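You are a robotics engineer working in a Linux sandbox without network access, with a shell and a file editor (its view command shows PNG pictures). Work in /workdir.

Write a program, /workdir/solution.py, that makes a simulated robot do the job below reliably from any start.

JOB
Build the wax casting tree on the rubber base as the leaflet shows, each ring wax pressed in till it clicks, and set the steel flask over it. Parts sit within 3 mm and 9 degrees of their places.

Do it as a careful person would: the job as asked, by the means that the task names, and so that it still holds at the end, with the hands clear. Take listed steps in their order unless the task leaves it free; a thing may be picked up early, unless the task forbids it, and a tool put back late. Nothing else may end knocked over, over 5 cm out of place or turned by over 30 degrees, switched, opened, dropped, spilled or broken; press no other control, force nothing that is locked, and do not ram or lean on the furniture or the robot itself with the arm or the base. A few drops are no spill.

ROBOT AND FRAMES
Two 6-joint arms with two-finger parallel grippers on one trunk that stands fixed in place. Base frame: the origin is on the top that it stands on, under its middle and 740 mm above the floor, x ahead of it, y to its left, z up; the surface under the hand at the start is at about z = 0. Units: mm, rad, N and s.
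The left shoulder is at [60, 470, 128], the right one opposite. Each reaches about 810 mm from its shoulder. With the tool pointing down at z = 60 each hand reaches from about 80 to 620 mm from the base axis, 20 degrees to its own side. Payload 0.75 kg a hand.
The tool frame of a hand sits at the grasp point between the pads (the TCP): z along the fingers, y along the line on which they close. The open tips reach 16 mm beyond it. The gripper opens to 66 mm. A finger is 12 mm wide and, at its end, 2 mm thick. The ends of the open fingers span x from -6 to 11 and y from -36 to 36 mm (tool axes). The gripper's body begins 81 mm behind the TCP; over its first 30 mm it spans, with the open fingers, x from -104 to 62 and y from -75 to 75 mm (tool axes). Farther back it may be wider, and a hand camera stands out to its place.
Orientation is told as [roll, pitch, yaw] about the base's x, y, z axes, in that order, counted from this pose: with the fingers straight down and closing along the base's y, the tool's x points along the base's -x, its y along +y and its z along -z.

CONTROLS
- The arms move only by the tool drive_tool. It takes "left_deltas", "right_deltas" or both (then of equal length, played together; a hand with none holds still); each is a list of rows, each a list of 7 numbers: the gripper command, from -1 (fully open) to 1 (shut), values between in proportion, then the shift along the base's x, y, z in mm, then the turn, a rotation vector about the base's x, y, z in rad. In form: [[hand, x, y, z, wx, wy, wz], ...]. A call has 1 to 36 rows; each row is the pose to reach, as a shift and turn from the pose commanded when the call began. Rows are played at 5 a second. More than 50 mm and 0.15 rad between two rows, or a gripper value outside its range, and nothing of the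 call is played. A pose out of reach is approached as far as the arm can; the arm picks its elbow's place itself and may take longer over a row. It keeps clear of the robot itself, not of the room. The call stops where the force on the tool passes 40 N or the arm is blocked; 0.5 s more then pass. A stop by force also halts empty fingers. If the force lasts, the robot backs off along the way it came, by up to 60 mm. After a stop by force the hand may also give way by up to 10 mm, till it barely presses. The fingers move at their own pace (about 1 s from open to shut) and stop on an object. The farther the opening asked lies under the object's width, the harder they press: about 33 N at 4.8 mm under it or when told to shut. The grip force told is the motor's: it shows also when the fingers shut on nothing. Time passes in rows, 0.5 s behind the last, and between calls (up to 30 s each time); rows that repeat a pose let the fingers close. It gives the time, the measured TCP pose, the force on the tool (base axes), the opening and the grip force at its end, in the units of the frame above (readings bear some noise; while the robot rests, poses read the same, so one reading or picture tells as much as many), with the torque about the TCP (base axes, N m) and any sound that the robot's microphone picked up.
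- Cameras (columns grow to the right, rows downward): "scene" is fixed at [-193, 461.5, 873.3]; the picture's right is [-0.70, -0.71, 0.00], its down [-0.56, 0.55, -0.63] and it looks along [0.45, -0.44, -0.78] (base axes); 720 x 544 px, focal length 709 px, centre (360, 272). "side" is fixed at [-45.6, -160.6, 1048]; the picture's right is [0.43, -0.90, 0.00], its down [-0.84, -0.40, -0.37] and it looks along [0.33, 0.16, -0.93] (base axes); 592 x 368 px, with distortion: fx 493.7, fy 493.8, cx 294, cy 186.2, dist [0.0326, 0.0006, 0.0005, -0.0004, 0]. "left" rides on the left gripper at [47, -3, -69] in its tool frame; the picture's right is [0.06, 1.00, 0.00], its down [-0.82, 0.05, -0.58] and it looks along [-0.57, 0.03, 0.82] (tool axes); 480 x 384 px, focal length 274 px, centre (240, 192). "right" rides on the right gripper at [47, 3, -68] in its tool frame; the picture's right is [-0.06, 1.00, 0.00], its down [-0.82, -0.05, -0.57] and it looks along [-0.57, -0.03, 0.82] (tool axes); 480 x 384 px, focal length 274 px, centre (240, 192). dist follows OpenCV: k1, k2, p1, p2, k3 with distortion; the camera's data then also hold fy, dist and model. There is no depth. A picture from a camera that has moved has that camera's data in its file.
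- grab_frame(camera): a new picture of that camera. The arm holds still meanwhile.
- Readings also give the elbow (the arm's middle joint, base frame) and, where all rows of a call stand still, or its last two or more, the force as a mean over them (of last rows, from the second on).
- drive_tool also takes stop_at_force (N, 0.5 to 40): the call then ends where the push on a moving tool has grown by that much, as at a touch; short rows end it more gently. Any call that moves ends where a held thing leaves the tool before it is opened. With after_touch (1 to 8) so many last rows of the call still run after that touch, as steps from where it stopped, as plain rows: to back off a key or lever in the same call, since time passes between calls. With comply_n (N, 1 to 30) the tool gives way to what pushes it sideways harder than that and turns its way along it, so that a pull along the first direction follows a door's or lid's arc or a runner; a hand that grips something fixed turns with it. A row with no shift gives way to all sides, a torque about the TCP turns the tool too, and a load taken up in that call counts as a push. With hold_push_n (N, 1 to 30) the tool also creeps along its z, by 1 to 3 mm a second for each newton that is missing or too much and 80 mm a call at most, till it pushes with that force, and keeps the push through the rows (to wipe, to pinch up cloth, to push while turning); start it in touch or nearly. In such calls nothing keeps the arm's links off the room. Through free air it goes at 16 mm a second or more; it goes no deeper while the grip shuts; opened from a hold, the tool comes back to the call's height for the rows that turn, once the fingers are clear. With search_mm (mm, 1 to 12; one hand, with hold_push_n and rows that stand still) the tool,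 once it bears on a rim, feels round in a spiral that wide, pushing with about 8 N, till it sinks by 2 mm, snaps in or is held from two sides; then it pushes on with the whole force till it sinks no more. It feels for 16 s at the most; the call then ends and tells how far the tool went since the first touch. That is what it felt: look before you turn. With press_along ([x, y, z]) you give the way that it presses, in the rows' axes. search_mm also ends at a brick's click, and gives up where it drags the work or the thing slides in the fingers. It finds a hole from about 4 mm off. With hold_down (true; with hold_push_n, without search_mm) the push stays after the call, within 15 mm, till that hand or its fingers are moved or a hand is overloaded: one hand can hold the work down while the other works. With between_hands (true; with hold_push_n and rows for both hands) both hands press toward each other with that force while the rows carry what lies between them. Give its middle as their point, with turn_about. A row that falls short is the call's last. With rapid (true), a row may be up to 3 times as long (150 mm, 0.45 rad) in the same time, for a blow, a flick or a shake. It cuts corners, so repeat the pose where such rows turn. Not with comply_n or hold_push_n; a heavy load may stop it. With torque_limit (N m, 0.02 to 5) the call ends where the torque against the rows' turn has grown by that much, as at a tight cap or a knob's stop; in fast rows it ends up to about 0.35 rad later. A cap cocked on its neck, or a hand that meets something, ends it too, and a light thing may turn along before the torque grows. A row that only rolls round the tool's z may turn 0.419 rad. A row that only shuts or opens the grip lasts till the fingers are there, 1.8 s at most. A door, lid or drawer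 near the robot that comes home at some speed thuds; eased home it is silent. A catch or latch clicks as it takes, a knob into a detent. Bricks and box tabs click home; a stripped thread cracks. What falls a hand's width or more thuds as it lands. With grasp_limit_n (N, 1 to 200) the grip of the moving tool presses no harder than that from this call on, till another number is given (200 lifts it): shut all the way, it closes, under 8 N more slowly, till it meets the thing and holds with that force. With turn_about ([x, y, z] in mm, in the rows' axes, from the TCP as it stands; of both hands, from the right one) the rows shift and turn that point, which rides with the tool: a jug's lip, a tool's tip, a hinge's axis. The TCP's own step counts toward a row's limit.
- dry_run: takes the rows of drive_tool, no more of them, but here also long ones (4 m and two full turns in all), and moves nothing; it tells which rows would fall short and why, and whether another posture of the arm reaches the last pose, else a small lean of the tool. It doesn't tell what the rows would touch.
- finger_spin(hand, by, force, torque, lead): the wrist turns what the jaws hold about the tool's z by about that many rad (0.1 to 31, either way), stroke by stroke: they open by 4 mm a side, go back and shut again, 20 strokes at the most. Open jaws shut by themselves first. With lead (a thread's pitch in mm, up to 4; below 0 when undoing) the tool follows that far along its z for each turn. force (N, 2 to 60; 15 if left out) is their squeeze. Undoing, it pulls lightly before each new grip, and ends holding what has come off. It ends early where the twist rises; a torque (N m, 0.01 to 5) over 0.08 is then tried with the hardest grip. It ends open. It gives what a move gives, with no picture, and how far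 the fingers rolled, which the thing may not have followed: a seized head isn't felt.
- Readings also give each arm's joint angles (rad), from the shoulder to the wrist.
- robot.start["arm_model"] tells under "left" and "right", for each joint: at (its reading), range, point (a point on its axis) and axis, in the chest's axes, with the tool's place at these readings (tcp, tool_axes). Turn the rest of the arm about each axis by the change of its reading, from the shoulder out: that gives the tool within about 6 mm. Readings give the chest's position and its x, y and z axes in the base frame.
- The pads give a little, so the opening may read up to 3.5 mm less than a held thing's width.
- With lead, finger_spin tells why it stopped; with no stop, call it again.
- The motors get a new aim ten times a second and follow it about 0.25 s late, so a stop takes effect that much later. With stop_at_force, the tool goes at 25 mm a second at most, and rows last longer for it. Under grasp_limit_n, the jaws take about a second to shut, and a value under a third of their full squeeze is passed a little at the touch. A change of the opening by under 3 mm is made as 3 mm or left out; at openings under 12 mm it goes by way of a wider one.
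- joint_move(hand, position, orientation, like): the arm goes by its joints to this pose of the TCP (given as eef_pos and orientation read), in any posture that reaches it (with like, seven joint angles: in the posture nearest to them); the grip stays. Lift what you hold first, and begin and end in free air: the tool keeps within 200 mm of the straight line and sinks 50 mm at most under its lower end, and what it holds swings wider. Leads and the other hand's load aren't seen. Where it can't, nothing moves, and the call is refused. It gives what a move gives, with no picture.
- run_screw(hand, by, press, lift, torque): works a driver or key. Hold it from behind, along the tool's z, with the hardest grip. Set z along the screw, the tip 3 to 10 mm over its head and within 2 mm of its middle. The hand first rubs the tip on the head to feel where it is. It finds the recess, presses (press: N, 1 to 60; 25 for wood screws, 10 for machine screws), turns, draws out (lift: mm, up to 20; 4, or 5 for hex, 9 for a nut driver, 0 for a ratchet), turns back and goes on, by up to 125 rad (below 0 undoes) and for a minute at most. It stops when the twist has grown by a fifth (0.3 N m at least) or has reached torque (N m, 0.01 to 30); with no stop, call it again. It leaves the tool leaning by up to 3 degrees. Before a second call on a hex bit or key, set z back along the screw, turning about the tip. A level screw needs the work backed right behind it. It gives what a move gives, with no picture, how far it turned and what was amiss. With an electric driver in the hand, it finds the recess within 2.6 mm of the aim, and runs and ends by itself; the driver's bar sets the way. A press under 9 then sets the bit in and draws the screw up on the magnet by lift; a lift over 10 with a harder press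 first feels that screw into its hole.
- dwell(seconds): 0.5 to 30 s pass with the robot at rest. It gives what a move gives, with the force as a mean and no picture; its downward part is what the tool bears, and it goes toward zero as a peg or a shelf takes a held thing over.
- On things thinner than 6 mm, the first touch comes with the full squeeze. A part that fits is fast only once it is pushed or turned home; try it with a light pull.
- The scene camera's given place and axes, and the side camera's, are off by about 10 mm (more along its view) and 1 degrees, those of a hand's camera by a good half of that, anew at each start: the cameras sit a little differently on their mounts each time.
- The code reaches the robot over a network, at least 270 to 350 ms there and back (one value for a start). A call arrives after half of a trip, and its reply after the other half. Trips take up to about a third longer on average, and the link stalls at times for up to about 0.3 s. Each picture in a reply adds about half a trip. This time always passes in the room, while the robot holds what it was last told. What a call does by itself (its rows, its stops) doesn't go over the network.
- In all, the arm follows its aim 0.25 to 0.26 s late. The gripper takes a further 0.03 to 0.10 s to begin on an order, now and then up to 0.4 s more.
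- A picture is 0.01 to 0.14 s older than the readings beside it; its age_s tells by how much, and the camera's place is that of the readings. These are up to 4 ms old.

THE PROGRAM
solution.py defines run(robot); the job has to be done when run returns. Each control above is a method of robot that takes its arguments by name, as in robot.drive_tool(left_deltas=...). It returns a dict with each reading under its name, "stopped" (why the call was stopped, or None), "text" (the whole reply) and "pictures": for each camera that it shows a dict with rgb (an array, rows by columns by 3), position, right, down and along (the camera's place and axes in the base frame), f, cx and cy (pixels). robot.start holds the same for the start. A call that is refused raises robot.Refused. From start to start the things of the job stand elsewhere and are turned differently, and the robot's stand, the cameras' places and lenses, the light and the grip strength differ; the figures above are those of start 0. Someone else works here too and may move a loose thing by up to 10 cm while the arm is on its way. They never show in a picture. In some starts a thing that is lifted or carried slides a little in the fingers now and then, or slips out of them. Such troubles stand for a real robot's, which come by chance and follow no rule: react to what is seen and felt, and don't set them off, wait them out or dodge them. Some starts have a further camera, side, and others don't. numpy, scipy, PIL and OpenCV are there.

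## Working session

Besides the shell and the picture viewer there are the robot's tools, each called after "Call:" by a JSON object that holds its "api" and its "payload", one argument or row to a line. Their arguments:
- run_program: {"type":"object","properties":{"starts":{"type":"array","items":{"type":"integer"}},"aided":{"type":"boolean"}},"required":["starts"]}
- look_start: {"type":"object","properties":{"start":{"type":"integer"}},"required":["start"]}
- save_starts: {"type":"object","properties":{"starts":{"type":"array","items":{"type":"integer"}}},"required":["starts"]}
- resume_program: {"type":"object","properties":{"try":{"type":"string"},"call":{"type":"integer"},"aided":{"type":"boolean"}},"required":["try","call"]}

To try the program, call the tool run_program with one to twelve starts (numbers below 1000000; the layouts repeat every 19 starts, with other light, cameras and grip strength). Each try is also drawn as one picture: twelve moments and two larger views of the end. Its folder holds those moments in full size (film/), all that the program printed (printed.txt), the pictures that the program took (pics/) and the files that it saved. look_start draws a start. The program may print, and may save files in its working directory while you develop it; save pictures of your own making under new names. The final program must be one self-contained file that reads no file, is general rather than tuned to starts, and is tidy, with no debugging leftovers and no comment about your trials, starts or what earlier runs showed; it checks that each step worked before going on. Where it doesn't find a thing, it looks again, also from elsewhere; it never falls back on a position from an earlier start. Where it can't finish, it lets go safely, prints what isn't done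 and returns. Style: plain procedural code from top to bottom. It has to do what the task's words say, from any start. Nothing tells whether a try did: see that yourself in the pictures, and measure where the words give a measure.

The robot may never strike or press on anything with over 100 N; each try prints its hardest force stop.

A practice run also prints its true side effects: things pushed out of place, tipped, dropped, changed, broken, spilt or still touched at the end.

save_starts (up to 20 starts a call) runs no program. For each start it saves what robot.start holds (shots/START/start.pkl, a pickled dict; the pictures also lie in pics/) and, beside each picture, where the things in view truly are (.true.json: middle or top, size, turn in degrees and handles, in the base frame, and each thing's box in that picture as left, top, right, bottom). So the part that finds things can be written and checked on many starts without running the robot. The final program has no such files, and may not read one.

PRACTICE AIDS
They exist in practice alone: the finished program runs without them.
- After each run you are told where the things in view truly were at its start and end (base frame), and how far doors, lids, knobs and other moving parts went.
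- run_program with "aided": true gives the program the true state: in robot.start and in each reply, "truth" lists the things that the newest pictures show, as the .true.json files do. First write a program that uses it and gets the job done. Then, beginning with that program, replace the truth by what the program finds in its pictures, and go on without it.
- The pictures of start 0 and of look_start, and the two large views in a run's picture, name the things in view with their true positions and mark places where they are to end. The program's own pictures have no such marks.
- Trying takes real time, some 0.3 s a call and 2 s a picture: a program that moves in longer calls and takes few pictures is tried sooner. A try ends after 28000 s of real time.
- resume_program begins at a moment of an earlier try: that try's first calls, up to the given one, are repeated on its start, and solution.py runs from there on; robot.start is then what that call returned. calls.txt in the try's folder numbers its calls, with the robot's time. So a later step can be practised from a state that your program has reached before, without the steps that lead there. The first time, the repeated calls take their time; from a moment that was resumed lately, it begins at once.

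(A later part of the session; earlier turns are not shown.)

```bash
cd /workdir && cat src/p7.py
```

```text
# ---------------------------------------------------------------- watching

def free_sight(pic):
    """The part of a picture that the fingers and their load leave free."""
    hiding = fingers(pic) + [(t.shape, pic.hand @ inv(pic.arm.T) @ place(t), t.colour) for t in load(pic.arm)]
    return cv2.erode((render(pic, hiding) == 0).astype(np.uint8), np.ones((5, 5)), borderValue=0)


def find_opening(pic, frames, edge, spread):
    """Near these frames, the pose at which an edge is darkest inside and brightest outside, with that contrast."""
    spots = [shift(*spot) for spot in grid(-spread, spread, -spread, spread, .25)]
    poses = (np.array(frames)[:, None] @ spots).reshape(-1, 4, 4)
    sides = [project(pic, edge * (1 + d / norm(edge).min()) @ poses[:, :3, :3].swapaxes(1, 2) + poses[:, None, :3, 3])
             for d in (-.55, .55)]
    shown = np.minimum(*[sample(free_sight(pic), pixels, cv2.INTER_NEAREST) for pixels in sides])
    inner, outer = (sample(pic.rgb[..., 0].astype(np.float32), pixels) for pixels in sides)
    merit = (np.tanh(3 * (outer - inner) / (outer + inner + 10)) * shown).mean(1)
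    best = poses[merit.argmax()]
    near = (merit > .9 * merit.max()) & (abs(poses - best).max((1, 2)) < 1) & (poses[:, :3, 0] @ best[:3, 0] > .9)
    if not near.any():
        return best, 0.
    offset = np.average([diff(T, best) for T in poses[near]], 0, merit[near] - .9 * merit.max())
    return nudge(best, offset), merit.max()


def find_hole(pic):
    """Turns the base's frame till its square hole lies on the dark square in the picture; tells whether that shows."""
    base, side = world.base, np.c_[np.full(9, 4.3), np.linspace(-3.6, 3.6, 9), np.zeros(9)]
    frames = [base.T @ shift(z=22) @ turn(z=yaw) for yaw in np.radians(np.arange(-55, 56))]
    hole, contrast = find_opening(pic, frames, np.concatenate([apply(Q, side) for Q in QUARTERS]), 1.5)
    log('hole', f'{contrast:.2f}', diff(hole, frames[55]) * DEG, np.degrees(yaw_of(hole)) % 90)
    if contrast > .3:
        base.T = base.T @ turn(z=(yaw_of(inv(base.T) @ hole) + PI / 4) % (PI / 2) - PI / 4)
    return contrast > .3


def find_socket(pic, frame, spread):
    return find_opening(pic, [frame], 2.1 * circle(24), spread)


def refit_rod(pic, rod):
    """The mounted rod leans in its hole; the dark socket in its top shows which way."""
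    if any(t.kind in RINGS for t in load(rod)):
        return True
    plumb = place(rod.owner) @ rod.seat
    top, contrast = find_socket(pic, plumb @ shift(z=76), 4.5)
    x, y, _ = apply(inv(plumb), top[:3, 3]) / 76
    log('refit rod', f'{contrast:.2f}', np.r_[x, y] * 76)
    if contrast > .5:
        rod.T = rod.seat @ turn(-y, x)
    return contrast > .5


def cover(pic, thing):
    """The share of a thing's visible pixels that have its colour."""
    drawn = render(pic, [(thing.shape, place(thing), thing.colour)] + neighbours(pic, [thing])) == 1
    return (pic.masks[thing.colour][drawn] > .3).sum() / max(drawn.sum(), 100) if thing.colour in pic.masks else 0


def play_of(thing):
    """The larger moves that a mounted thing can make: a runner tips toward a socket, and a loose ring swivels."""
    if thing.kind == 'runner':
        return [Q @ shift(10 + 8 * a) @ turn(y=a) @ shift(-10) @ inv(Q) for Q in QUARTERS for a in (.1, .2)]
    return [turn(z=a) for a in np.arange(-1.4, 1.5, .4) if thing.kind in RINGS and thing.clicks < 1]


def refit(pic, thing, slide=0):
    """Updates a resting or mounted thing from a picture; tells whether it shows there, or None if it is hidden."""
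    swivel = 1e-4 if thing.kind in ('base', 'flask', 'spacer') and thing.rest != 'lying' else .1
    reaches = (20, 14, 10, 6, 4, 2) if slide and thing.kind == 'flask' else (8, 6, 4, 2)
    if thing.rest:
        rock = dict(purple=(.01, .14), rod=(.03, .03)).get(thing.kind, (.01, .01))
        anchor = settled(thing) if slide else pose(settled(thing)[:3, :3], thing.T[:3, 3])
        prior = trust([*((6, 6, 1.5) if slide else (2, 2, .8)), *rock, swivel], upright(anchor))
    elif thing.owner is None:
        anchor, prior = thing.T, trust([2, 2, 1, .05, .05, .05])
    elif thing.kind == 'rod':
        return refit_rod(pic, thing)
    else:
        play = .7 if thing.kind == 'spacer' else 2
        anchor = place(thing.owner) @ thing.seat @ turn(z=yaw_of(thing.T))
        prior = trust([play, play, play / 2, .05, .05, swivel])
    if slide and thing is world.base and load(thing):  # the tree shows better than the base under it
        result = fit(pic, [thing], prior, 0, (3, 2), anchor, fit(pic, tree(), prior, slide, reaches, anchor).T)
    else:
        result = max((fit(pic, [thing], prior, s, reaches, anchor) for s in {slide, 0}), key=lambda r: r.score)
    if thing.owner and result.score < .9:
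        rivals = [fit(pic, [thing], prior, slide, reaches, anchor @ T, anchor @ T) for T in play_of(thing)]
        result = max([result] + [r for r in rivals if r.score > result.score + .05], key=lambda r: r.score)
    log('refit', thing.kind, f'{result.score:.2f} {result.length:.0f}', diff(result.T, place(thing)) * DEG, diff(result.T, anchor)[2:] * DEG[2:])
    if result.length * norm(result.T[:3, 3] - pic.T[:3, 3]) / pic.f < min(1.6 * thing.shape.radius, 55):
        return None
    unsure = thing.owner and thing.kind in RINGS and thing.clicks < 1 and result.score < .75
    if unsure and mismatch(pic, thing, result.T) > .12:
        return False
    if result.score < .55:
        return bool(cover(pic, thing) > .8)
    put(thing, result.T, thing.owner)
    return True


def mismatch(pic, thing, T):
    """The pixels that belie a pose of a thing, against its own: its colour beside it, and other colours within it."""
    items, coloured = [(thing.shape, T, thing.colour)] + neighbours(pic, [thing]), pic.masks[thing.colour] > .5
    labels, blobs = render(pic, items), cv2.connectedComponents(grow(coloured, 5))[1]
    alike = np.array([False] + [colour == thing.colour for _, _, colour in items])[labels]
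    beside = coloured & (grow(alike, 5) == 0) & np.isin(blobs, blobs[labels == 1])
    within = ~coloured & (pic.luma > 45) & (grow(labels != 1, 5) == 0)
    return (beside.sum() + within.sum()) / ((labels == 1).sum() + 100)


def refit_held(pic, thing):
    """Updates where a thing sits between the fingers, even if it has slid; tells whether it shows there."""
    def judged(result):
        result.wrong = mismatch(pic, thing, result.T) if ring else 0.
        result.merit = result.score * (result.length > 60) - 2 * result.wrong - .1 * norm(diff(result.T, before)[3:])
        return result

    before, ring = place(thing), thing.kind in RINGS
    roll = np.r_[0, 0, 0, before[:3, 1]] * .15 * (ring and stem_hidden(thing, before, pic.T).max() < .7)
    firm, slack = (np.linalg.inv(np.linalg.inv(trust(play, pic.hand, before)) + np.outer(roll, roll))
                   for play in ([1.5, .4, 1, .04, .06, .04], [7, 1, 5, .15, .3, .15]))
    result = judged(fit(pic, [thing], firm, 0, (8, 5, 3, 2), pic.hand @ thing.gripped))
    moved = diff(result.T, pic.hand @ thing.gripped)
    strained = moved @ firm @ moved > 6
    if strained or result.score < .72 or result.wrong > .02:
        steps = ring * (10 if result.wrong > .09 else 4)
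        starts = [before @ turn(y=.3 * k) for k in range(-steps, steps + 1)]
        slid = max((judged(fit(pic, [thing], slack, slide, (18, 14, 10, 8, 5, 3, 2)[0 if slide else 3:], T, T))
                    for slide in (0, 40) for T in starts), key=lambda r: r.merit)
        plain = not ring or slid.wrong < .8 * result.wrong - .012
        log('slid?', f'{result.score:.2f} {result.wrong:.3f} > {slid.score:.2f} {slid.wrong:.3f} {moved @ firm @ moved:.1f}')
        if slid.length > 60 and slid.score > result.score + (-.03 if strained else .08 if plain else .25):
            log('SLID', diff(inv(pic.hand) @ slid.T, thing.gripped) * DEG)
            result, thing.gripped = slid, inv(pic.hand) @ slid.T
    log('held', thing.kind, f'{result.score:.2f} {result.length:.0f} {result.wrong:.3f}', diff(inv(pic.hand) @ result.T, thing.gripped) * DEG)
    if result.score < .45 or result.length < 60:
        return result.length < 60 or cover(pic, thing) > .5
    put(thing, result.T, pic.arm)
    if roll.any():
        thing.gripped = thing.gripped @ turn(y=diff(inv(thing.gripped) @ thing.T, shift())[4])
    return True


def mark_astray(*things):
    world.astray += [t for t in things if not any(t is u for u in world.astray)]


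def lineage(thing):
    return lineage(thing.owner) + [thing] if hasattr(thing, 'kind') else []


def watch(arm, thing=None, slide=0):
    """Looks at what the hand holds, and at a thing with all that it is mounted on."""
    pic, rod = look(arm), part('rod', 'red')
    if rod.owner is world.base and any(t.kind == 'runner' for t in lineage(thing)):
        refit_rod(pic, rod)
    for held in load(arm):
        if not refit_held(pic, held):
            raise Trouble(f'the {title(held)} does not show in the fingers')
    unseen = [t for t in lineage(thing) if refit(pic, t, slide if t.owner is None else slide // 3) is False]
    if unseen and unseen[-1] is thing:
        mark_astray(*unseen)
        raise Trouble(f'the {title(thing)} does not show where it was')
    return pic


def find_tree_turn(pic):
    """After the base was moved: the turn at which the parts on it fit the picture best."""
    base, found = world.base, []
    for T in [base.T @ turn(z=yaw) for yaw in np.arange(-PI / 2, PI / 2, .1)]:
        base.T = T
        result = fit(pic, load(base), trust([2, 2, 1, .02, .02, .05]))
        found.append((result.score, T @ turn(z=diff(result.T, place(load(base)[0]))[5])))
    base.T = max(found, key=first)[1]


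# ---------------------------------------------------------------- searching

def come_to_rest(thing):
    """Names the way in which a loose thing rests; one that is propped on something gets no name."""
    heights, thing.rest = cloud_of([thing])[:, 2], None
    for rest, (lie, _) in RESTS[thing.kind].items():
        T = min((thing.T @ S for S in SYMMETRIES[thing.kind]), key=lambda T: norm(T[2, :3] - lie[2, :3]).round(3))
        guess, resting = new_thing(thing.kind, thing.colour, T, rest), apply(lie, thing.shape.cloud)[:, 2]
        if (norm(T[2, :3] - lie[2, :3]) < .8 and abs(np.ptp(heights) - np.ptp(resting)) < 3.4
                and abs(heights.mean() - resting.mean()) < 3.5
                and (rest != 'racked' or holder_of(guess)) and apart(T, world.base.T) > 52):
            thing.T, thing.rest = settled(guess), rest
            return


def pictures_from(views):
    """Takes a picture from each of the poses to which there is a clear way, noting how the tree stands in it."""
    for arm, view in views:
        if min(clearance(arm, view, 66, surroundings(view[:2, 3], *load(arm), *world.astray))) < 14:
            continue
        try:
            visit(arm, view)
        except NoWay:
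            continue
        if not load(arm) and arm.opening < 60:
            set_opening(arm, 66)
        pic = look(arm)
        pic.shown = [t for t in tree() if apart(view, world.base.T) < 170 and refit(pic, t, 6 if t.owner else 25)]
        yield pic


def check_surroundings(T):
    """Looks whether the loose things around a pose still lie where they did, as one may have been put in the way."""
    unseen = [t for t in world.things if t.rest not in (None, 'racked') and apart(t.T, T) < 140 + 1.5 * t.shape.radius]
    views = [(arm, view_pose(arm, *view)) for arm in world.arms for view in VIEWS]
    limit = sorted(apart(view, T) for _, view in views)[7]
    for pic in pictures_from([(arm, view) for arm, view in views if apart(view, T) < limit]):
        unseen = [t for t in unseen if not refit(pic, t, 12)]
        if not unseen:
            break
    mark_astray(*unseen)


def views_around(point, count, hiding=()):
    """Poses from which one hand sees a point from near by, past these things, and from sides as different as can be."""
    arm, views = min(world.arms, key=lambda a: norm(a.shoulder - point) + .1 * norm(a.T[:3, 3] - point)), []
    points = surroundings(point[:2], *load(arm))
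    for grasp in fan(shift(*point), ROUND, (0, .35, -.7), 0):
        for distance in (60, 90, 120, 150):
            hand = grasp.T @ shift(z=-distance)
            if hand[2, 3] > 75 and joint_room(arm, hand) > .05 and min(clearance(arm, hand, 66, points)) > 22:
                views.append((hand, apply(hand, arm.camera[:3, 3]) - point))
                break
    if hiding:
        near = cKDTree(cloud_of(hiding))
        gaps = [near.query(point + np.linspace(.1 * sight, sight))[0].min() for _, sight in views]
        views = [view for view, gap in zip(views, gaps) if gap >= min(12, np.median(gaps))]
    chosen = sorted(views, key=lambda view: norm(diff(view[0], arm.T)[3:]))[:1]
    while 0 < len(chosen) < count:
        chosen.append(min(views, key=lambda v: max(v[1] @ c[1] / norm(c[1]) for c in chosen) / norm(v[1])))
    return [(arm, hand) for hand, _ in chosen]


def stray_pixels(pic, thing):
    """Where a picture shows a thing's colour and no other known thing accounts for it."""
    known = all_but(thing, *world.astray)
    labels = render(pic, [(t.shape, place(t), t.colour) for t in known])
    alike = np.isin(labels, [k + 1 for k, t in enumerate(known) if t.colour == thing.colour or t.kind == 'leaflet'])
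    stray = (pic.masks[thing.colour] > .5) & (grow(alike, 7) == 0)
    return cv2.morphologyEx(stray.astype(np.uint8), cv2.MORPH_OPEN, np.ones((2, 2)))


def fit_views(pics, thing):
    """Fits a thing's whole pose to several pictures; tells how well it explains them."""
    prior = trust([6, 6, 6, .25, .25, .25])
    for reaches in ((7, 5), (4, 3), (2,)):
        fits = [fit(pic, [thing], prior, 0, reaches) for pic in pics]
        pull = sum((f.info + prior / 9) @ diff(f.T, thing.T) for f in fits)
        thing.T = nudge(thing.T, np.linalg.solve(sum(f.info + prior / 9 for f in fits), pull))
    drawn = np.array([render(pic, [(thing.shape, thing.T, thing.colour)] + neighbours(pic, [thing])) == 1
                      for pic in pics])
    right = (drawn & [pic.masks[thing.colour] > .5 for pic in pics]).sum()
    overlap = right / ((drawn | [pic.stray for pic in pics]).sum() + 1)
    return (overlap + sum(f.score * f.length for f in fits) / (sum(f.length for f in fits) + 20)) / 2


def make_out(pics, thing, point):
    """The pose, however it is turned, in which a thing near the point explains the pictures; or None."""
    shape = thing.shape
    for margin in (45, 12):
        rays = []
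        for pic in pics:
            middle, distance = project(pic, point), norm(point - pic.T[:3, 3])
            near = norm(np.indices(pic.luma.shape).T.swapaxes(0, 1) - middle[::-1]) * distance / pic.f
            pic.stray = (pic.unexplained > 0) & (near < shape.radius + margin)
            if pic.stray.sum() > 40:
                way = ray(pic, np.argwhere(pic.stray).mean(0)[::-1])
                rays.append((pic, (np.eye(3) - np.outer(way, way) / (way @ way)) * pic.stray.sum() * distance ** 2))
        if len(rays) < 2:
            return None
        point = np.linalg.lstsq(sum(A for _, A in rays), sum(A @ pic.T[:3, 3] for pic, A in rays), rcond=None)[0]
    random = np.random.default_rng(0)
    area = norm(np.cross(shape.quads[:, 2] - shape.quads[:, 0], shape.quads[:, 3] - shape.quads[:, 1]))
    body = random.choice(shape.centres, 110, p=area / area.sum())
    turns, misfit = Rotation.random(2500, random).as_matrix(), 0
    for pic, _ in rays:
        pixels = project(pic, (body - body.mean(0)) @ turns.swapaxes(1, 2) + point).astype(np.float32)
        seen = random.choice(np.argwhere(pic.stray)[:, ::-1], 40).astype(np.float32)
        gap = cv2.distanceTransform((pic.masks[thing.colour] < .5).astype(np.uint8), cv2.DIST_L2, 3)
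        misfit += np.minimum(sample(gap, pixels), 5).mean(1) + np.mean([norm(pixels - s).min(1) for s in seen], 0)
    guesses = []
    for R in turns[np.argsort(misfit)[[*range(12), *range(12, 60, 4)]]]:
        thing.T = pose(R, point - R @ body.mean(0))
        guesses.append((fit_views(pics, thing), thing.T))
    thing.T = max(guesses, key=first)[1]
    merit = fit_views(pics, thing)
    log('make_out', thing.kind, point, f'{merit:.2f}', np.sort([g[0] for g in guesses])[::-3], thing.T[:3, 3], thing.T[2, :3])
    return thing.T if merit > .55 else None


def tell_ends_apart(pics, thing):
    """Only their dark sockets tell which way round a rod or a runner lies."""
    def proof(T):
        return max([np.mean([find_socket(pic, T @ shift(*socket, top), 1.5)[1] for socket in sockets])
                    for pic in pics if apply(inv(T), pic.T[:3, 3])[2] > top + 24] or [.2])

    top, sockets = (76, [(0, 0)]) if thing.kind == 'rod' else (12, SOCKETS)
    thing.T = max((thing.T, thing.T @ shift(z=top) @ turn(x=PI)), key=proof)


def inspect(thing, point):
    """Looks at a spot from all sides; if the thing lies there, notes how, and tells so."""
    pics, before = [], thing.T
    for pic in pictures_from(views_around(point, 4, load(world.base))):
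        pic.unexplained = stray_pixels(pic, thing)
        pics.append(pic)
    if make_out(pics, thing, point) is None:
        thing.T = before
        return False
    if thing.kind in ('rod', 'runner'):
        tell_ends_apart(pics, thing)
    come_to_rest(thing)
    for S in SYMMETRIES[thing.kind] if thing.host else []:
        error = inv(place(thing.host) @ thing.seat) @ thing.T @ S
        if norm(error[:3, 3]) < 4 and error[2, 2] > .98:
            put(thing, thing.T @ S, thing.host)
            break
    log('FOUND', thing.kind, thing.rest, thing.owner is not None, place(thing)[:3, 3], place(thing)[2, :3])
    return True


def recognise_again(pics, thing):
    """Takes over the pose of such a thing if the newest picture shows one that rests free; tells whether it does."""
    world.things = all_but(thing)
    if thing.kind == 'flask':
        found = [find_flask(pics[-4:], grid(-40, 600, -520, 520, 5))] if len(pics) > 2 else []
    else:
        near = cKDTree(cloud_of(all_but(*world.astray))[:, :2])
        found = [t for t in detect(pics[-1], thing.colour) if t.kind == 'base' or t.merit > .78
                 and t.rest != 'racked' and near.query(cloud_of([t])[:, :2])[0].min() > 6]
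    world.things.append(thing)
    found = [t for t in found if t and t.kind == thing.kind]
    if found:
        match = min(found, key=lambda t: apart(t.T, thing.T))
        keep_turn = turn(z=yaw_of(thing.T) - yaw_of(match.T)) if thing.kind == 'base' else shift()
        thing.T, thing.rest = settled(match) @ keep_turn, match.rest
    return bool(found)


def stray_spots(pic, thing):
    """The spots at which a picture shows enough of a thing's colour to be worth a closer look."""
    stray, spots = stray_pixels(pic, thing), []
    count, blobs, _, centres = cv2.connectedComponentsWithStats(grow(stray, 7))
    for k in range(1, count):
        line = [ground(pic, centres[k], z) for z in (15, 45, 75, 100)]
        spot = next((p for p in line if load(world.base) and norm(p[:2] - world.base.T[:2, 3]) < 50), line[0])
        area = stray[blobs == k].sum() * (norm(spot - pic.T[:3, 3]) / pic.f) ** 2
        if area > .2 * thing.shape.radius ** 2 and -100 < spot[0] < 620 and abs(spot[1]) < 560:
            spots.append(spot)
    return spots


def search(thing):
    """Finds a thing again that is not where it was thought to be: first near by, then all over the table."""
    last, small = apply(place(thing), thing.shape.middle), thing.kind not in ('base', 'flask')
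    if thing.owner:
        if any(t is thing for pic in pictures_from(views_around(last, 3)) for t in pic.shown):
            return
        put(thing, place(thing), None)
        mark_astray(*[t for t in load(thing) if t.clicks < 1])
    if small and not thing.rest and apart(thing.T, world.base.T) < 60:
        if thing.host and inspect(thing, last) or inspect(thing, np.r_[last[:2], 15]):
            return
    arm = min(world.arms, key=lambda a: norm(a.T[:2, 3] - last[:2]))
    x, y, _ = last - arm.shoulder
    views = [(arm, view_pose(arm, aside - arm.side * np.arctan2(y, x), np.clip(np.hypot(x, y) + out, 220, 490),
                             180, swivel, .1, 0))
             for aside, out, swivel in ((0, 30, 0), (-.15, -30, 1), (.15, -30, -1), (0, -70, 0))]
    views += [(a, view_pose(a, *view) @ turn(z=swivel))
              for swivel in (.3, -.3) for a in (arm, other(arm)) for view in VIEWS]
    pics, inspected = [], []
    for pic in pictures_from(views):
        pics = pics[-3:] + [pic]
        if thing.kind not in ('rod', 'runner') and recognise_again(pics, thing):
            if thing is world.base and load(thing):
                find_tree_turn(pic)
            log('FOUND', thing.kind, thing.rest, thing.T[:3, 3])
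            return
        for spot in stray_spots(pic, thing) if small else []:
            if sum(norm(spot - s) < 40 for s in inspected) < 2:
                inspected.append(spot)
                if inspect(thing, spot):
                    return
    raise Trouble(f'the {title(thing)} is nowhere to be seen')
```

```bash
cd /workdir && cat src/p8.py
```

```text
# ---------------------------------------------------------------- handling

# Sideways offsets at which a tight fit is tried, one after another.
PROBES = np.r_[0 * circle(2), .6 * circle(5)[[0, 2, 4, 1, 3]], 0 * circle(1), 1.1 * circle(7)][:, :2]


def lift(arm, height, step=6.):
    steer(arm, shift(z=height) @ arm.T, step, free=False)


def room_for_fingers(pic, way):
    """Updates what lies close to a loose thing from a picture; tells whether the grasp still has room."""
    spot = way.thing.T[:2, 3]
    for thing in all_but(way.thing):
        if thing.colour and thing.owner is None and norm(cloud_of([thing])[:, :2] - spot).min() < 45:
            refit(pic, thing, 6)
    return clearance(way.arm, way.thing.T @ way.grasp.T, way.opening, surroundings(spot, way.thing))[0] > -2


def take_hold(way):
    """Lowers the fingers around a thing, correcting by sight on the way, and closes them."""
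    def hand(distance):
        return shift(*distance * way.entry) @ place(thing) @ grasp.T

    arm, thing, grasp = way.arm, way.thing, way.grasp
    top, world.touched = ((cloud_of([thing]) - hand(0)[:3, 3]) @ way.entry).max(), [thing]
    set_opening(arm, way.opening)
    visit(arm, hand(top + 32))
    for distance, slide, tolerance in ((top + 11, 25, 2), (4, 0, 1.2), (0, 0, .9)):
        pic = watch(arm, thing, slide)
        if thing.owner is None and not room_for_fingers(pic, way):
            raise Trouble(f'the fingers have no room around the {title(thing)}')
        settle_at(arm, hand(distance), tolerance, free=distance > 0)
        if arm.force[2] > PRESSING if distance else norm(apply(inv(arm.T), hand(0)[:3, 3]) * [1, 0, 1]) > 5:
            steer(arm, hand(top + 15))
            raise Trouble(f'the fingers did not get around the {title(thing)}')
    frail = thing.kind in RINGS + ('spacer',)  # thin wax cracks in a firm or hasty grip
    for _ in range(4):
        set_opening(arm, 0, grasp_limit_n=7 if frail else 200)
        if arm.opening < grasp.width + 1:
            break
        lift(arm, .7)
    log('gripped', thing.kind, arm.opening, arm.reply[arm.name + '_finger_force'], diff(inv(arm.T) @ hand(0), np.eye(4)) * DEG)
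    if not -2.5 < arm.opening - grasp.width < 1.5:
        raise Trouble(f'the fingers did not close on the {title(thing)}')
    if frail:
        set_opening(arm, 0, grasp_limit_n=12)
    thing.width = arm.opening


def pick_up(way):
    arm, thing = way.arm, way.thing
    thing.tried.append(way.grasp.T)
    take_hold(way)
    offset = diff(inv(arm.T) @ thing.T @ way.grasp.T, np.eye(4)) * [1, 0, 1, 0, 1, 0]  # the fingers centre the rest
    thing.T = thing.gripped = nudge(np.eye(4), offset) @ way.grasp.skew @ inv(way.grasp.T)
    vars(thing).update(owner=arm, host=None, rest=None, clicks=0, presses=0, tried=[])
    steer(arm, shift(*32 * way.exit / way.exit[2]) @ arm.T, free=False)
    watch(arm)


def let_go(arm, thing, owner):
    """Opens the fingers as far as there is room and draws them straight up, clear of what they held."""
    points, width = surroundings(arm.T[:2, 3], thing), max(arm.opening, thing.width)
    gaps = np.array([5, 7.5, 10])
    rooms = np.minimum.accumulate([clearance(arm, arm.T, width + gap, points)[0] for gap in gaps])
    set_opening(arm, width + gaps[np.minimum(gaps / 2, rooms + 1.5).argmax()])
    put(thing, place(thing), owner)
    lift(arm, cloud_of(tree() if owner else [thing])[:, 2].max() + 18 - arm.T[2, 3], 4)


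def set_down(arm, thing, T):
    """Lowers a held thing to the table in about this pose, and lets go."""
    visit(arm, shift(z=30) @ T @ inv(thing.T))
    refit_held(look(arm), thing)
    settle_at(arm, shift(z=4) @ T @ inv(thing.T), 1.5)
    steer(arm, shift(z=-1) @ T @ inv(thing.T), 3, free=False)
    let_go(arm, thing, None)
    thing.T = T
    come_to_rest(thing)
    if not thing.rest:
        search(thing)


def get_rid_of(arm, thing):
    """Sets a held thing down on a free spot, as near to a good resting pose as the hand can turn it."""
    lies, best = np.array([lie for _, lie in good_rests(thing.kind)]), (np.inf, None)
    turns = [turn(z=yaw) @ lie for lie in lies for yaw in ROUND]
    turns += [grasp.T @ turn(x=aside) @ thing.T for aside in (0, .3, -.3, .7, -.7)
              for grasp in fan(shift(), ROUND, np.linspace(-1.1, 1.1, 23), 0)]
    turns = sorted(((50 * norm(lies[:, 2, :3] - T[2, :3]).min(), T) for T in turns), key=first)
    for rank, spot in enumerate(free_spots(thing, arm.T)[::3]):
        points = surroundings(spot, thing)
        for price, T in turns:
            if price + rank / 2 + 6 > best[0]:
                break
            body = apply(T, thing.shape.cloud)
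            T = shift(*spot - body.mean(0)[:2], .5 - body[:, 2].min()) @ T
            cost = pose_cost(arm, T @ inv(thing.T), arm.opening + 12, points, 35, .8)
            best = min(best, (price + rank / 2 + cost, T), key=first)
    if best[0] == np.inf:
        raise Trouble(f'there is no room to set the {title(thing)} down')
    set_down(arm, thing, best[1])


def home(parent, seat):
    """Where a part belongs. Rings follow their runner's hub, but not the slack in its turn."""
    if parent.kind == 'runner':
        return pose(world.base.T[:3, :3], place(parent)[:3, 3]) @ seat
    return world.base.T @ (seat if parent is world.base else parent.seat @ seat)


def mouth(kind, parent, seat):
    """The thing that a part goes into or over, and the part's pose when it just begins to."""
    if kind in ('runner', 'spacer'):
        rod = next(t for t in tree() if t.kind == 'rod')
        return rod, upright(place(rod) @ shift(z=76))
    entry = place(parent) @ seat @ shift(z=dict(rod=16, flask=10.5).get(kind, STEM_TIP - COLLAR))
    return parent, pose(upright(world.base.T @ seat)[:3, :3], entry[:3, 3])


def stops(kind):
    """The heights above the mouth at which the hand stops to look."""
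    return (118, 102, 80, 40, 12) if kind == 'flask' else (26, 12)


def fit_seat(arm, thing, parent, seat, rise=0.):
    """The seat for a held part; for a ring, turned as far as the hand needs room.

    Before the approach, which begins higher by rise, the part's pose comes to count from its like side that suits best.
    """
    points = surroundings(world.base.T[:2, 3], thing)
    limit = (PI / 2 if rise else .2) * (thing.kind in RINGS)
    cost, S, swivel = min(((swivel_cost(thing, a) + 30 * slack + pose_cost(
        arm, home(parent, seat) @ turn(z=a) @ inv(thing.T @ S), arm.opening, points, rise, slack), S, a)
        for slack in (0, 1) for S in SYMMETRIES[thing.kind][:None if rise else 1]
        for a in np.linspace(-limit, limit, 2 * round(25 * limit) + 1)), key=first)
    if cost == np.inf:
        raise Trouble(f'the {title(thing)} cannot be mounted the way that it is held')
    thing.T, thing.gripped = thing.T @ S, thing.gripped @ S
    if cost > 30 or swivel: log('SEAT', f'{cost:.0f} {swivel:.2f}')
    return seat @ turn(z=swivel)


def peek(pic, guide, over):
    """Looks at what a part goes into, from the nearest pose at which the fingers and their load leave it in sight."""
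    def merit(hand):
        eye = amended(pic, T=hand @ arm.camera)
        shown = sample(clear, project(eye, marks)[None], cv2.INTER_NEAREST).mean()
        return min(shown, enough) - .002 * norm(hand[:3, 3] - over[:3, 3])

    arm, clear, points = pic.arm, free_sight(pic), obstacles(pic.arm)
    kind, near = load(arm)[0].kind, cKDTree(points)
    if guide.kind == 'rod':
        marks, enough = apply(place(guide), (5.5 if kind in RINGS else 7) * circle(12) + 76 * UP), 1
    elif kind == 'rod':
        marks, enough = apply(guide.T, 8 * circle(12) + 22 * UP), 1
    else:
        marks, enough = cloud_of([guide]), .35 * (kind in RINGS)
    views = [shift(x, y, z) @ over for x, y in grid(-27, 27, -27, 27, 1.5) for z in (0, 18)]
    view = next(T for T in sorted(views, key=merit, reverse=True)
                if apart(T, over) < 1 or route_room(arm, [T], points, near)[0] > 3)
    settle_at(arm, view, 2.5)
    pic = watch(arm, guide, 12)
    if kind == 'rod':
        find_hole(pic)
    log('PEEK', diff(view, over)[:3])
    if apart(view, over) > 3:
        steer(arm, shift(z=-4) @ over)
    return pic


def sink(arm, goal):
    """Lowers the hand gently; tells whether it got as deep as the goal."""
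    for _ in range(2):
        steer(arm, goal, 2.2, free=False)
        if arm.T[2, 3] < goal[2, 3] + 1.3:
            return True
    return False


def ease_down(arm, goal):
    """Lowers the hand by millimetres to the goal, or till what it holds bears on its seat, too lightly to click."""
    for z in np.arange(arm.T[2, 3] - goal[2, 3] - 1, -3, -1):
        log('EASE', f'{z:.1f}', diff(arm.T, goal)[:3], arm.force)
        if not 0 < arm.T[2, 3] - goal[2, 3] < z + 3.6 or arm.force[2] > 8:
            break
        steer(arm, shift(z=z) @ goal, free=False)


def feel_in(arm, thing, guide, entry, start):
    """Lowers a part from the hand's pose start into or over something firm; tells whether it went on."""
    ring = thing.kind in RINGS
    settle_at(arm, shift(z=3.5) @ start, .7, 4)
    if sink(arm, shift(z=-3.5) @ start):
        if ring:
            ease_down(arm, shift(z=-7) @ start)
        else:
            sink(arm, shift(z=-6.3) @ start)
    watch(arm, None if guide.kind == 'rod' else guide)
    offset = diff(place(thing), entry())
    log('PECK', thing.kind, offset * DEG, arm.force)
    return offset[2] < (-5.2 if ring else -4.7) and norm(offset[:2]) < 2.7 and norm(offset[3:5]) < .12


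def feel_socket(arm, ring, runner, seat, start, play):
    """Lowers a ring's stem into a runner's socket; tells whether it shows in there, within play of the middle.

    The stem, half hidden by the band, seems to lie a little beyond where it is.
    A runner is loose on the rod: a stem that jams tips it, and slips in when it is drawn toward the hub.
    """
    sight = (place(ring) - arm.T @ arm.camera)[:3, 3] * [1, 1, 0]
    beyond = sight / norm(sight) * (1.3 if ring.width > 15 else .4)
    inward = -world.base.T[:3, :2] @ seat[:2, 3] / BRANCH
    draw, depth = .3, 3.4
    settle_at(arm, shift(*beyond + draw * inward + 3.5 * UP) @ start, .9, 4)
    while draw < 3 and depth < 8:
        steer(arm, shift(*beyond + draw * inward - depth * UP) @ start, 2.2, free=False)
        watch(arm, runner)
        tip = apply(inv(place(runner)), apply(place(ring), -STEM_TIP * UP) - beyond) - seat[:3, 3] + COLLAR * UP
        tipped = -place(runner)[:3, 2] @ inward
        log('PECK', ring.kind, f'{draw:.1f} {depth:.1f} tip', tip, f't{tipped * 57:.0f} lean {57 * norm(place(ring)[:2, 2]):.0f}', np.r_[diff(arm.T, start)[:3] @ inward, diff(arm.T, start)[2]])
        if norm(tip[:2]) > 4 or norm(place(ring)[:2, 2]) > .17 or tipped > .065 and tip[2] > -1.3:
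            break
        if tipped > .065:
            draw, depth = draw + 1, min(depth, 4.8)
        elif tip[2] < (-3 if depth > 6.4 else -4.2):
            return norm(tip[:2]) < play
        else:
            depth += min(5.3 + tip[2], 2)
    return False


def let_down(arm, thing, goal):
    """Slides a part that has gone on down to its seat."""
    for _ in range(6):
        height = place(thing)[2, 3] - goal[2, 3]
        if height < 1 or thing.kind in RINGS:
            break
        steer(arm, shift(z=max(height - 20, -2)) @ goal @ inv(thing.T), 3, free=False)
        log('SLIDE', thing.kind, diff(place(thing), goal) * DEG, arm.force)


def insert(arm, thing, parent, seat):
    """Lines a held part up over its place, feels it in with light touches, lets it down and lets go."""
    def entry():
        return mouth(thing.kind, parent, seat)[1]

    def hand(height, probe=(0, 0)):
        return shift(*probe, height) @ entry() @ inv(thing.T)

    guide, heights = mouth(thing.kind, parent, seat)[0], stops(thing.kind)
    seat = fit_seat(arm, thing, parent, seat, entry()[2, 3] + heights[0] - home(parent, seat)[2, 3])
    visit(arm, hand(heights[0] + 4))
    pic = watch(arm, world.base if guide.kind == 'rod' else guide, 25)
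    for height in heights[1:-1]:
        settle_at(arm, hand(height), 1.5)
        watch(arm, guide)
    for probe in PROBES:
        seat = fit_seat(arm, thing, parent, seat)
        pic = peek(pic, guide, hand(heights[-1]))
        seat = fit_seat(arm, thing, parent, seat)
        if guide.kind == 'runner':
            if feel_socket(arm, thing, guide, seat, hand(0, 1.6 * probe), 1.6 + 2.2 * norm(probe)):
                break
        elif feel_in(arm, thing, guide, entry, hand(0, probe)):
            let_down(arm, thing, home(parent, seat))
            break
        lift(arm, 10)
    else:
        raise Trouble(f'the {title(thing)} does not go in')
    thing.host, thing.seat = parent, shift(*seat[:3, 3])
    let_go(arm, thing, parent)
    thing.T = thing.seat @ turn(z=yaw_of(thing.T))
    watch(arm, thing, 12)


def straighten(ring):
    """Takes a mounted ring from above and sets it, with what it is fixed to, square with the base."""
    parent, seat = ring.owner, ring.seat
    way, S, remainder = plan_twist(ring, home(parent, seat))
    take_hold(way)
    ring.T = ring.T @ S
    arm, height, gripped = way.arm, way.arm.T[2, 3] - .5, inv(way.arm.T) @ place(ring)
    for _ in range(3):
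        watch(arm, ring)
        error = diff(home(parent, seat) @ turn(z=-remainder), place(ring)) * [1, 1, 0, 0, 0, 1]
        log('STRAIGHTEN', error * DEG)
        if norm(error * [1, 1, 0, 0, 0, 30]) < 1:
            break
        grip, error[2] = inv(place(ring)) @ arm.T, height - arm.T[2, 3]
        steer(arm, nudge(place(ring), error) @ grip, 2, free=False)
        if ring.clicks < 1 and arm.T[2, 3] > height + 3.5:  # drawn out of its socket
            log('DRAWN OUT')
            vars(ring).update(owner=arm, T=gripped, gripped=gripped)
            lift(arm, 20)
            return insert(arm, ring, parent, seat)
        ring.T = seat @ turn(z=yaw_of(inv(place(parent)) @ arm.T @ inv(grip)))
    let_go(arm, ring, parent)


def askew(ring):
    error = diff(place(ring), home(ring.owner, ring.seat))
    log('ASKEW?', ring.kind, error * DEG, np.degrees(yaw_of(ring.T)))
    return norm(error[:2]) > 1.8 or ring.clicks < 1 and abs(ring.T[1, 0]) > .06


def hover_over(rings):
    """Brings a fingertip over each of two opposite rings, or both over one; gives the arm and its pose on the tops."""
    x, y = rings[0].seat[:2, 3]
    opening, yaws = (2 * BRANCH - 1.5, np.arctan2(y, x) + ROUND[3::6]) if len(rings) > 1 else (3, ROUND[::3])
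    top = shift(*np.mean([apply(place(r), r.shape.cloud.max(0) * UP) for r in rings], 0)) @ turn(z=yaw_of(world.base.T))
    points = surroundings(top[:2, 3], *rings)
    cost, arm, G = min(((pose_cost(arm, top @ G, opening, points, 45) + .003 * apart(arm.T, top), arm, G)
                        for arm in world.arms for yaw in yaws for tilt in TILTS
                        for G in [turn(z=yaw) @ turn(y=tilt) @ DOWN @ shift(x=4.9 * np.sign(tilt))]),
                       key=lambda way: way[0])
    if cost == np.inf:
        raise Trouble('neither arm can press the rings in')
    visit(arm, shift(z=max(100 - top[2, 3], 25)) @ top @ G)
    set_opening(arm, opening)
    return arm, G


def ring_tops(arm, rings, slide=0):
    """Looks at the rings; gives the pose midway between their tops."""
    pic = watch(arm, rings[0], slide)
    if not refit(pic, rings[-1]):
        watch(arm, rings[-1], slide)
    tops = [apply(place(ring), ring.shape.cloud.max(0) * UP) for ring in rings]
    return shift(*np.mean(tops, 0)) @ turn(z=yaw_of(place(rings[0].owner)))


def clicks_due(rings):
    return int(sum(1 - ring.clicks for ring in rings))


def bear_down(arm, rings):
    """Pushes straight down, harder step by step, till the rings click; gives up if the tree begins to lean."""
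    touch, q, attempt = arm.T, joints(arm, arm.aim), rings[0].presses
    for _ in range(22):
        drift = diff(touch, arm.T) * [1, 1, 0, 1, 1, 1]
        log('PRESS', diff(arm.T, touch) * DEG, arm.force, arm.reply.get('heard'))
        if not clicks_due(rings) or arm.force[2] > 12 + 10 * len(rings) + attempt or norm(drift[:2]) > 1.6 + .7 * attempt:
            break
        q = q + .6 * (joints_for(arm, nudge(arm.T, drift)) - joints_for(arm, arm.T))
        q = q - jacobian(arm, q, arm.T[:3, 3])[2] * (3 if arm.force[2] < 30 else 2) / STIFFNESS
        move(arm, [q] * 3)
    move(arm, [aim_for(arm, shift(z=1) @ arm.T)], 3)


def press(rings):
    """Presses rings in till they click. Opposite rings are pressed together, as one alone would tip the runner."""
    if all(ring.clicks == 1 or ring.presses > 4 for ring in rings):
        return
    for attempt in range(7):
        arm, G = hover_over(rings)
        top = ring_tops(arm, rings, 25)
        crooked = sorted(filter(askew, rings), key=lambda ring: -abs(ring.T[1, 0]))
        if not crooked or attempt > 2 and abs(crooked[0].T[1, 0]) < .1 or attempt == 6:
            break
        straighten(crooked[0])
    steer(arm, shift(z=9) @ top @ G)
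    top = ring_tops(arm, rings)
    settle_at(arm, shift(z=3.5) @ top @ G, .8, 4)
    world.touched = [ring for ring in rings if ring.clicks < 1]
    for ring in rings:
        ring.presses += 1
    steer(arm, shift(z=-2) @ top @ G, 2.5, free=False)
    bear_down(arm, rings)
    lift(arm, max(100 - top[2, 3], 25))
    if clicks_due(rings):
        raise Trouble(f'a {title(rings[0])} did not click')
    for ring in rings:
        ring.clicks = 1
    ring_tops(arm, rings, 12)
    if askew(rings[0]):
        straighten(rings[0])


# ---------------------------------------------------------------- the job

def mount(kind, colour, parent, seat):
    """Fetches a part, by way of a spot on the table if need be, and puts it in its seat."""
    if any(t.kind == kind and np.array_equal(t.seat[:, 3], seat[:, 3]) for t in load(parent)):
        return
    for _ in range(6):
        for arm in world.arms:
            for thing in load(arm)[:1]:
                if (thing.kind, thing.colour) == (kind, colour):
                    insert(arm, thing, parent, seat)
                    checkpoint('mounted')
                    return
                get_rid_of(arm, thing)
        rise = mouth(kind, parent, seat)[1][2, 3] + stops(kind)[0] - home(parent, seat)[2, 3]
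        plan = plan_step(loose(kind, colour), home(parent, seat), rise)
        log('PLAN', kind, plan.arm.name, f'{plan.cost:.0f}', plan.rest, plan.goal is not None and plan.goal[:3, 3], plan.grasp.width, plan.grasp.T[:3, 2], plan.exit)
        pick_up(plan)
        checkpoint('picked')
        if plan.rest:
            set_down(plan.arm, plan.thing, plan.goal)
        elif plan.goal is None:
            get_rid_of(plan.arm, plan.thing)
    raise Trouble(f'no good grip was found on the {colour} part')


def study_base():
    """Finds how the square hole in the base is turned, and from which side the tree is best built."""
    for arm, view in views_around(apply(world.base.T, 22 * UP), 3):
        visit(arm, view)
        if find_hole(watch(arm, world.base, 25)):
            return choose_front()
    raise Trouble('the hole in the base does not show')


def check_tree():
    """Looks the tree over from three sides: every ring has to show in its seat, and the top has to stand square."""
    seen = [t for pic in pictures_from(views_around(apply(world.base.T, 70 * UP), 3)) for t in pic.shown]
    unseen = [t for t in all_but(*seen) if t.kind in RINGS and t.owner]
    if unseen:
        mark_astray(*unseen)
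        raise Trouble(f'a {title(unseen[0])} does not show in its seat')
    crooked = [ring for ring in load(part('runner', 'yellow')) if askew(ring)]
    if len(crooked) > 1:
        straighten(crooked[0])


def build_tree():
    """Does those of the leaflet's steps that are not yet done, in their order."""
    base, rod = world.base, part('rod', 'red')
    if not load(base) and not rod.owner:
        study_base()
    mount('rod', 'red', base, shift(z=6))
    for colour, ring_colour, height in (('orange', 'blue', 22), ('yellow', 'green', 68)):
        if colour == 'yellow':
            mount('spacer', 'red', rod, shift(z=28))
        mount('runner', colour, base, shift(z=height))
        runner = part('runner', colour)
        for socket in SOCKETS:
            mount(ring_colour, ring_colour, runner, shift(*socket, 12 + COLLAR))
        for axis in (0, 1):
            press([ring for ring in load(runner) if ring.seat[axis, 3]])
    mount('purple', 'purple', rod, shift(z=76 + COLLAR) @ QUARTERS[1])  # crosswise, the fingers have room
    press([part('purple', 'purple')])
    if part('flask', 'steel').owner is None:
        check_tree()
    mount('flask', 'steel', base, shift(z=6))


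def free_hands():
    """Notes what has left the fingers, lets go of what they hold in vain, and draws the hands up."""
    for arm in world.arms:
        if has_lost_hold(arm):
            thing = load(arm)[0]
            put(thing, place(thing), None)
            mark_astray(thing)
        if not load(arm) and arm.grip > .99:
            set_opening(arm, arm.opening + 12)
        if arm.T[2, 3] < 130:
            lift(arm, 30)


def recover(after_setback):
    """Finds again whatever has gone astray; if nothing has, a held part is set down to be taken anew."""
    work = min((arm.T for arm in world.arms), key=lambda T: T[2, 3])
    free_hands()
    if after_setback and not world.astray:
        for arm in filter(load, world.arms):
            get_rid_of(arm, load(arm)[0])
        check_surroundings(work)
    while world.astray:
        search(world.astray[0])
        del world.astray[0]


def progress():
    return sum(t.clicks + (t.seat is not None) for t in world.things)


def clear_hands():
    for arm in world.arms * 2:
        try:
            free_hands()
            for thing in load(arm)[:1]:
                get_rid_of(arm, thing)
            park(arm)
        except Trouble as trouble:
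            print(f'Setback: {trouble}.')


def run(robot):
    world.robot = robot
    world.arms = [new_arm(name, robot.start) for name in ('left', 'right')]
    setbacks = []
    while len(setbacks) < 40 and setbacks.count(progress()) < 8:
        try:
            if world.base is None:
                survey()
            recover(bool(setbacks))
            build_tree()
            break
        except (Trouble, ValueError) as trouble:
            print(f'Setback: {trouble}.')
            log('SETBACK', trouble, '' if isinstance(trouble, Trouble) else __import__('traceback').format_exc())
            checkpoint('setback')
            setbacks.append(progress())
    clear_hands()
    seated = [(t.kind, t.colour) for t in (tree() if world.base else []) if t.clicks == 1 or t.kind not in RINGS]
    undone = [f'{count - seated.count(key)} {title(new_thing(*key, None))}'
              for key, count in WANTED.items() if seated.count(key) < count]
    print(f'Not done; still to be seated: {", ".join(undone)}.' if undone else 'The tree stands in its flask.')
```

```bash
cd /workdir && cat src/dev.py src/full.py; cat ed.py; cat t36.py; cat pe.sh lg.sh
```

```text
import pickle as _pk, time as _tm, os as _os, sys as _sys, glob as _gl
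np.set_printoptions(precision=2,suppress=True,linewidth=220)
_sys.path.insert(0,'/workdir');DEG=np.r_[1,1,1,57.3,57.3,57.3]
class _Dev:
    def __init__(s,robot,n=0):
        s.r=robot;s.n=n;s.Refused=robot.Refused;s.start=robot.start;s.truth={};s.t0=_tm.time();s.time=0
        s.f=open('log.txt','w',buffering=1);s.c=open('replies.txt','w',buffering=1);s.note(robot.start)
    def note(s,rep):
        for t in rep.get('truth') or []: s.truth.setdefault(t['name'],[])
        if rep.get('truth'): s.last_truth=rep['truth']
    def __getattr__(s,name):
        fn=getattr(s.r,name)
        def call(**kw):
            s.n+=1;rep=fn(**kw);s.note(rep);s.time=rep.get('time',s.time)
            if name!='grab_frame':
                h=kw.get('hand') or ('left' if 'left_deltas' in kw else 'right')
                skip=('left_','right_','left joints','right joints','chest','time','pictures','text','truth','stops so')
                extra={k:v for k,v in rep.items() if not k.startswith(skip) and v}
                opt={k:(len(v) if 'deltas' in k else v) for k,v in kw.items() if k not in('position','orientation','like','hand')}
                s.c.write(f"#{s.n} t{rep.get('time')} {name[:5]} {opt} {rep.get(h+'_eef_pos')} F{rep.get(h+'_ft_force')} o{rep.get(h+'_opening')} g{rep.get(h+'_finger_force')} {extra or ''}\n")
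            return rep
        return call
def log(*a):
    if world.robot is not None and isinstance(world.robot,_Dev): print(f'#{world.robot.n}',*a,file=world.robot.f)
    else: print(*a)
def _strip():
    for t in world.things: t.shape=None
    s=_pk.dumps({k:v for k,v in vars(world).items() if k!='robot'})
    for t in world.things: t.shape=SHAPES[t.kind]
    return s
def _unstrip(s):
    world.back_wall=735;world.bumps=[];vars(world).update(_pk.loads(s))
    if not isinstance(world.astray,list): world.astray=[]
    for t in world.things: t.shape=SHAPES[t.kind];vars(t).setdefault('seat',None);vars(t).setdefault('clicks',int(vars(t).get('clicked',0)));vars(t).setdefault('presses',0);vars(t).setdefault('host',None);vars(t).setdefault('tried',[])
    for a in world.arms: vars(a).setdefault('lag',USUAL_LAG.copy());a.owner=None
def checkpoint(tag=''):
    open(f'ck_{world.robot.n}.pkl','wb').write(_strip());log('CHECKPOINT',tag,f'real {_tm.time()-world.robot.t0:.0f}s sim {world.robot.time:.0f}s')
def resume(robot,folder,n):
    _unstrip(open(f'/workdir/runs/{folder}/ck_{n}.pkl','rb').read());sp=part('spacer','red')
    if sp.owner is not None and sp.owner is world.base: sp.owner=part('rod','red');sp.T=sp.seat=shift(z=28)
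    world.robot=_Dev(robot,n)
_look=look
def look(arm):
    pic=_look(arm);pic.n=world.robot.n
    _os.makedirs('v',exist_ok=True)
    _pk.dump((arm.name,{k:v for k,v in vars(pic).items() if k not in('arm','luma','chroma','masks','rgb')},cv2.imencode('.png',pic.rgb)[1],_strip(),getattr(world.robot,'__dict__',{}).get('last_truth')),open(f'v/{pic.n}.pkl','wb'))
    return pic
def load_pic(folder,n):
    name,d,png,w,truth=_pk.load(open(f'/workdir/runs/{folder}/v/{n}.pkl','rb'));_unstrip(w)
    return develop(Record(arm=[a for a in world.arms if a.name==name][0],rgb=cv2.imdecode(png,1),truth=truth,**d))
def find(kind,colour=None): return [t for t in world.things if t.kind==kind and colour in(None,t.colour) and t.owner is None]
def tru(word):
    return [(t['centre'],t.get('yaw'),t.get('tilt')) for t in world.robot.last_truth if word in t['name']]
_run=run
def run(robot):
    _run(_Dev(robot))
def sub(f,a,b):
    f=f if '/' in f or '.' in f else f'/workdir/src/{f}.py'
    s=open(f).read(); assert s.count(a)==1,(f,a,s.count(a)); open(f,'w').write(s.replace(a,b))
def redef(f,name,text):
    import re
    f=f'/workdir/src/{f}.py'; s=open(f).read()
    m=re.search(r'^def '+name+r'\(.*?(?=^\S|\Z)(?<=\n\n\n)',s,re.S|re.M) or re.search(r'^def '+name+r'\(.*\Z',s,re.S|re.M)
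    assert m,name
    open(f,'w').write(s[:m.start()]+(text.strip('\n')+'\n\n\n' if text.strip() else '')+s[m.end():])
from dv import *
import builtins,dis,types
# undefined global names
def codes(c):
    yield c
    for k in c.co_consts:
        if isinstance(k,types.CodeType): yield from codes(k)
src=open(sys.argv[1] if sys.argv[1:] else 'sol.py').read()
used={i.argval for c in codes(compile(src,'s','exec')) for i in dis.get_instructions(c) if i.opname in('LOAD_GLOBAL','LOAD_NAME')}
G={};exec(src,G)
print('undefined',[u for u in used if u not in G and not hasattr(builtins,u)]);print('unused',[g for g in G if g not in used])
# pe.sh run from to : compact pecks
./lg.sh $1 $2 $3 all | grep -E "PECK|PLAN|SETB|SLID$|gripped|FOUND" | python3 -c "
import sys,re
o=''
for l in sys.stdin:
    w=l.replace('[',' ').replace(']',' ').split()
    if w[1]=='PECK' and 'tip' in w: o+=('\n'+w[0] if w[4]=='3.4' and float(w[3])<1.3 else '')+' |%s,%s: %.0f %.0f z%.1f %s'%(w[3],w[4],float(w[6]),float(w[7]),float(w[8]),w[9])+(' L'+w[11] if int(w[11])>4 else '')
    elif w[1]=='PECK': o+='\n'+w[0]+' '+w[2][:3]+' '+' '.join('%.1f'%float(x) for x in w[3:8])
    else: o+='\n'+l.strip().replace(' [0. 0. 1.]','')
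print(o)"
# lg.sh run [from call] [to call] [all]
d=$(ls -d /workdir/runs/*$1* | tail -1)
awk -v a=${2:-0} -v b=${3:-99999} '{n=substr($1,2)+0} n>=a&&n<=b' $d/log.txt | { if [ -z "$4" ]; then grep -Ev "refit [a-z]+ (0\.[7-9]|1\.)|refit rod 0\.[4-9]|held [a-z]+ (0\.[7-9]|1\.)"; else cat; fi; } | sed 's/  */ /g; s/\[ /[/g' | cut -c1-140
```

```bash
cd /workdir && cp -r src src_049b && cat > build.py <<'EOF'
import sys,glob,re
s=''.join(open(f).read() for f in sorted(glob.glob('/workdir/src/p*.py'))).rstrip()+'\n'
open('/workdir/sol.py','w').write(s)
if not sys.argv[1:]:
    s=''.join(l for l in s.splitlines(True) if not re.match(r'\s*(if [^:]*: )?(log|checkpoint)\(',l))
for extra in sys.argv[1:]: s+='\n\n'+open(f'/workdir/src/{extra}.py').read()
open('/workdir/solution.py','w').write(s)
EOF
python3 build.py && ./py t36.py solution.py; awk 'length>120{print FILENAME": "FNR": "length": "$0}' solution.py; grep -n "log(\|checkpoint\|DEG" solution.py; wc solution.py
cat > t57.py <<'EOF'
import ast,sys,builtins
src=open('solution.py').read();t=ast.parse(src)
G={n.name for n in t.body if isinstance(n,(ast.FunctionDef,ast.ClassDef))}|{x.id for n in t.body if isinstance(n,ast.Assign) for k in n.targets for x in ast.walk(k) if isinstance(x,ast.Name)}
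for f in t.body:
    if isinstance(f,ast.FunctionDef):
        st={x.id for x in ast.walk(f) if isinstance(x,ast.Name) and isinstance(x.ctx,ast.Store)}|{a.arg for a in ast.walk(f) if isinstance(a,ast.arg)}|{x.name for x in ast.walk(f) if isinstance(x,ast.FunctionDef) and x is not f}
        ld={x.id for x in ast.walk(f) if isinstance(x,ast.Name) and isinstance(x.ctx,ast.Load)}
        sh=[s for s in st if s in G or hasattr(builtins,s) and s!='_']; un=[s for s in st-ld if s!='_']
        if sh or un: print(f.name,'shadows',sh,'unused',un)
print('no doc:',[f.name for f in t.body if isinstance(f,ast.FunctionDef) and not ast.get_docstring(f) and f.end_lineno-f.lineno>2])
EOF
python3 t57.py
```

```text
undefined []
unused ['__builtins__', '__doc__', 'run']
solution.py: 1215: 123:         way.cost += 7 * sum(norm(diff(T, way.grasp.T) * [1, 1, 1, 15, 15, 15]) < 8 for T in thing.tried[bool(thing.rest):])
solution.py: 1232: 121:     """The price of putting a ring in turned, to be set square later. Amid the green ones there is little room for it."""
solution.py: 2074: 122:         if not clicks_due(rings) or arm.force[2] > 12 + 10 * len(rings) + attempt or norm(drift[:2]) > 1.6 + .7 * attempt:
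813:        shade = np.log(cv2.GaussianBlur(pic.luma, (0, 0), 1.2) + 20)
  2236  14232 106211 solution.py
slide_onto shadows ['grid'] unused []
drive shadows ['first', 'options', 'part'] unused []
set_opening shadows ['options'] unused []
no doc: ['pose', 'subdivide', 'runner_mesh', 'colour_cast', 'weight_torques', 'take_readings', 'look', 'view_pose', 'sightings', 'find_leaflet', 'settle_at', 'ways_to_mount', 'pick_up', 'clear_hands', 'run']
```

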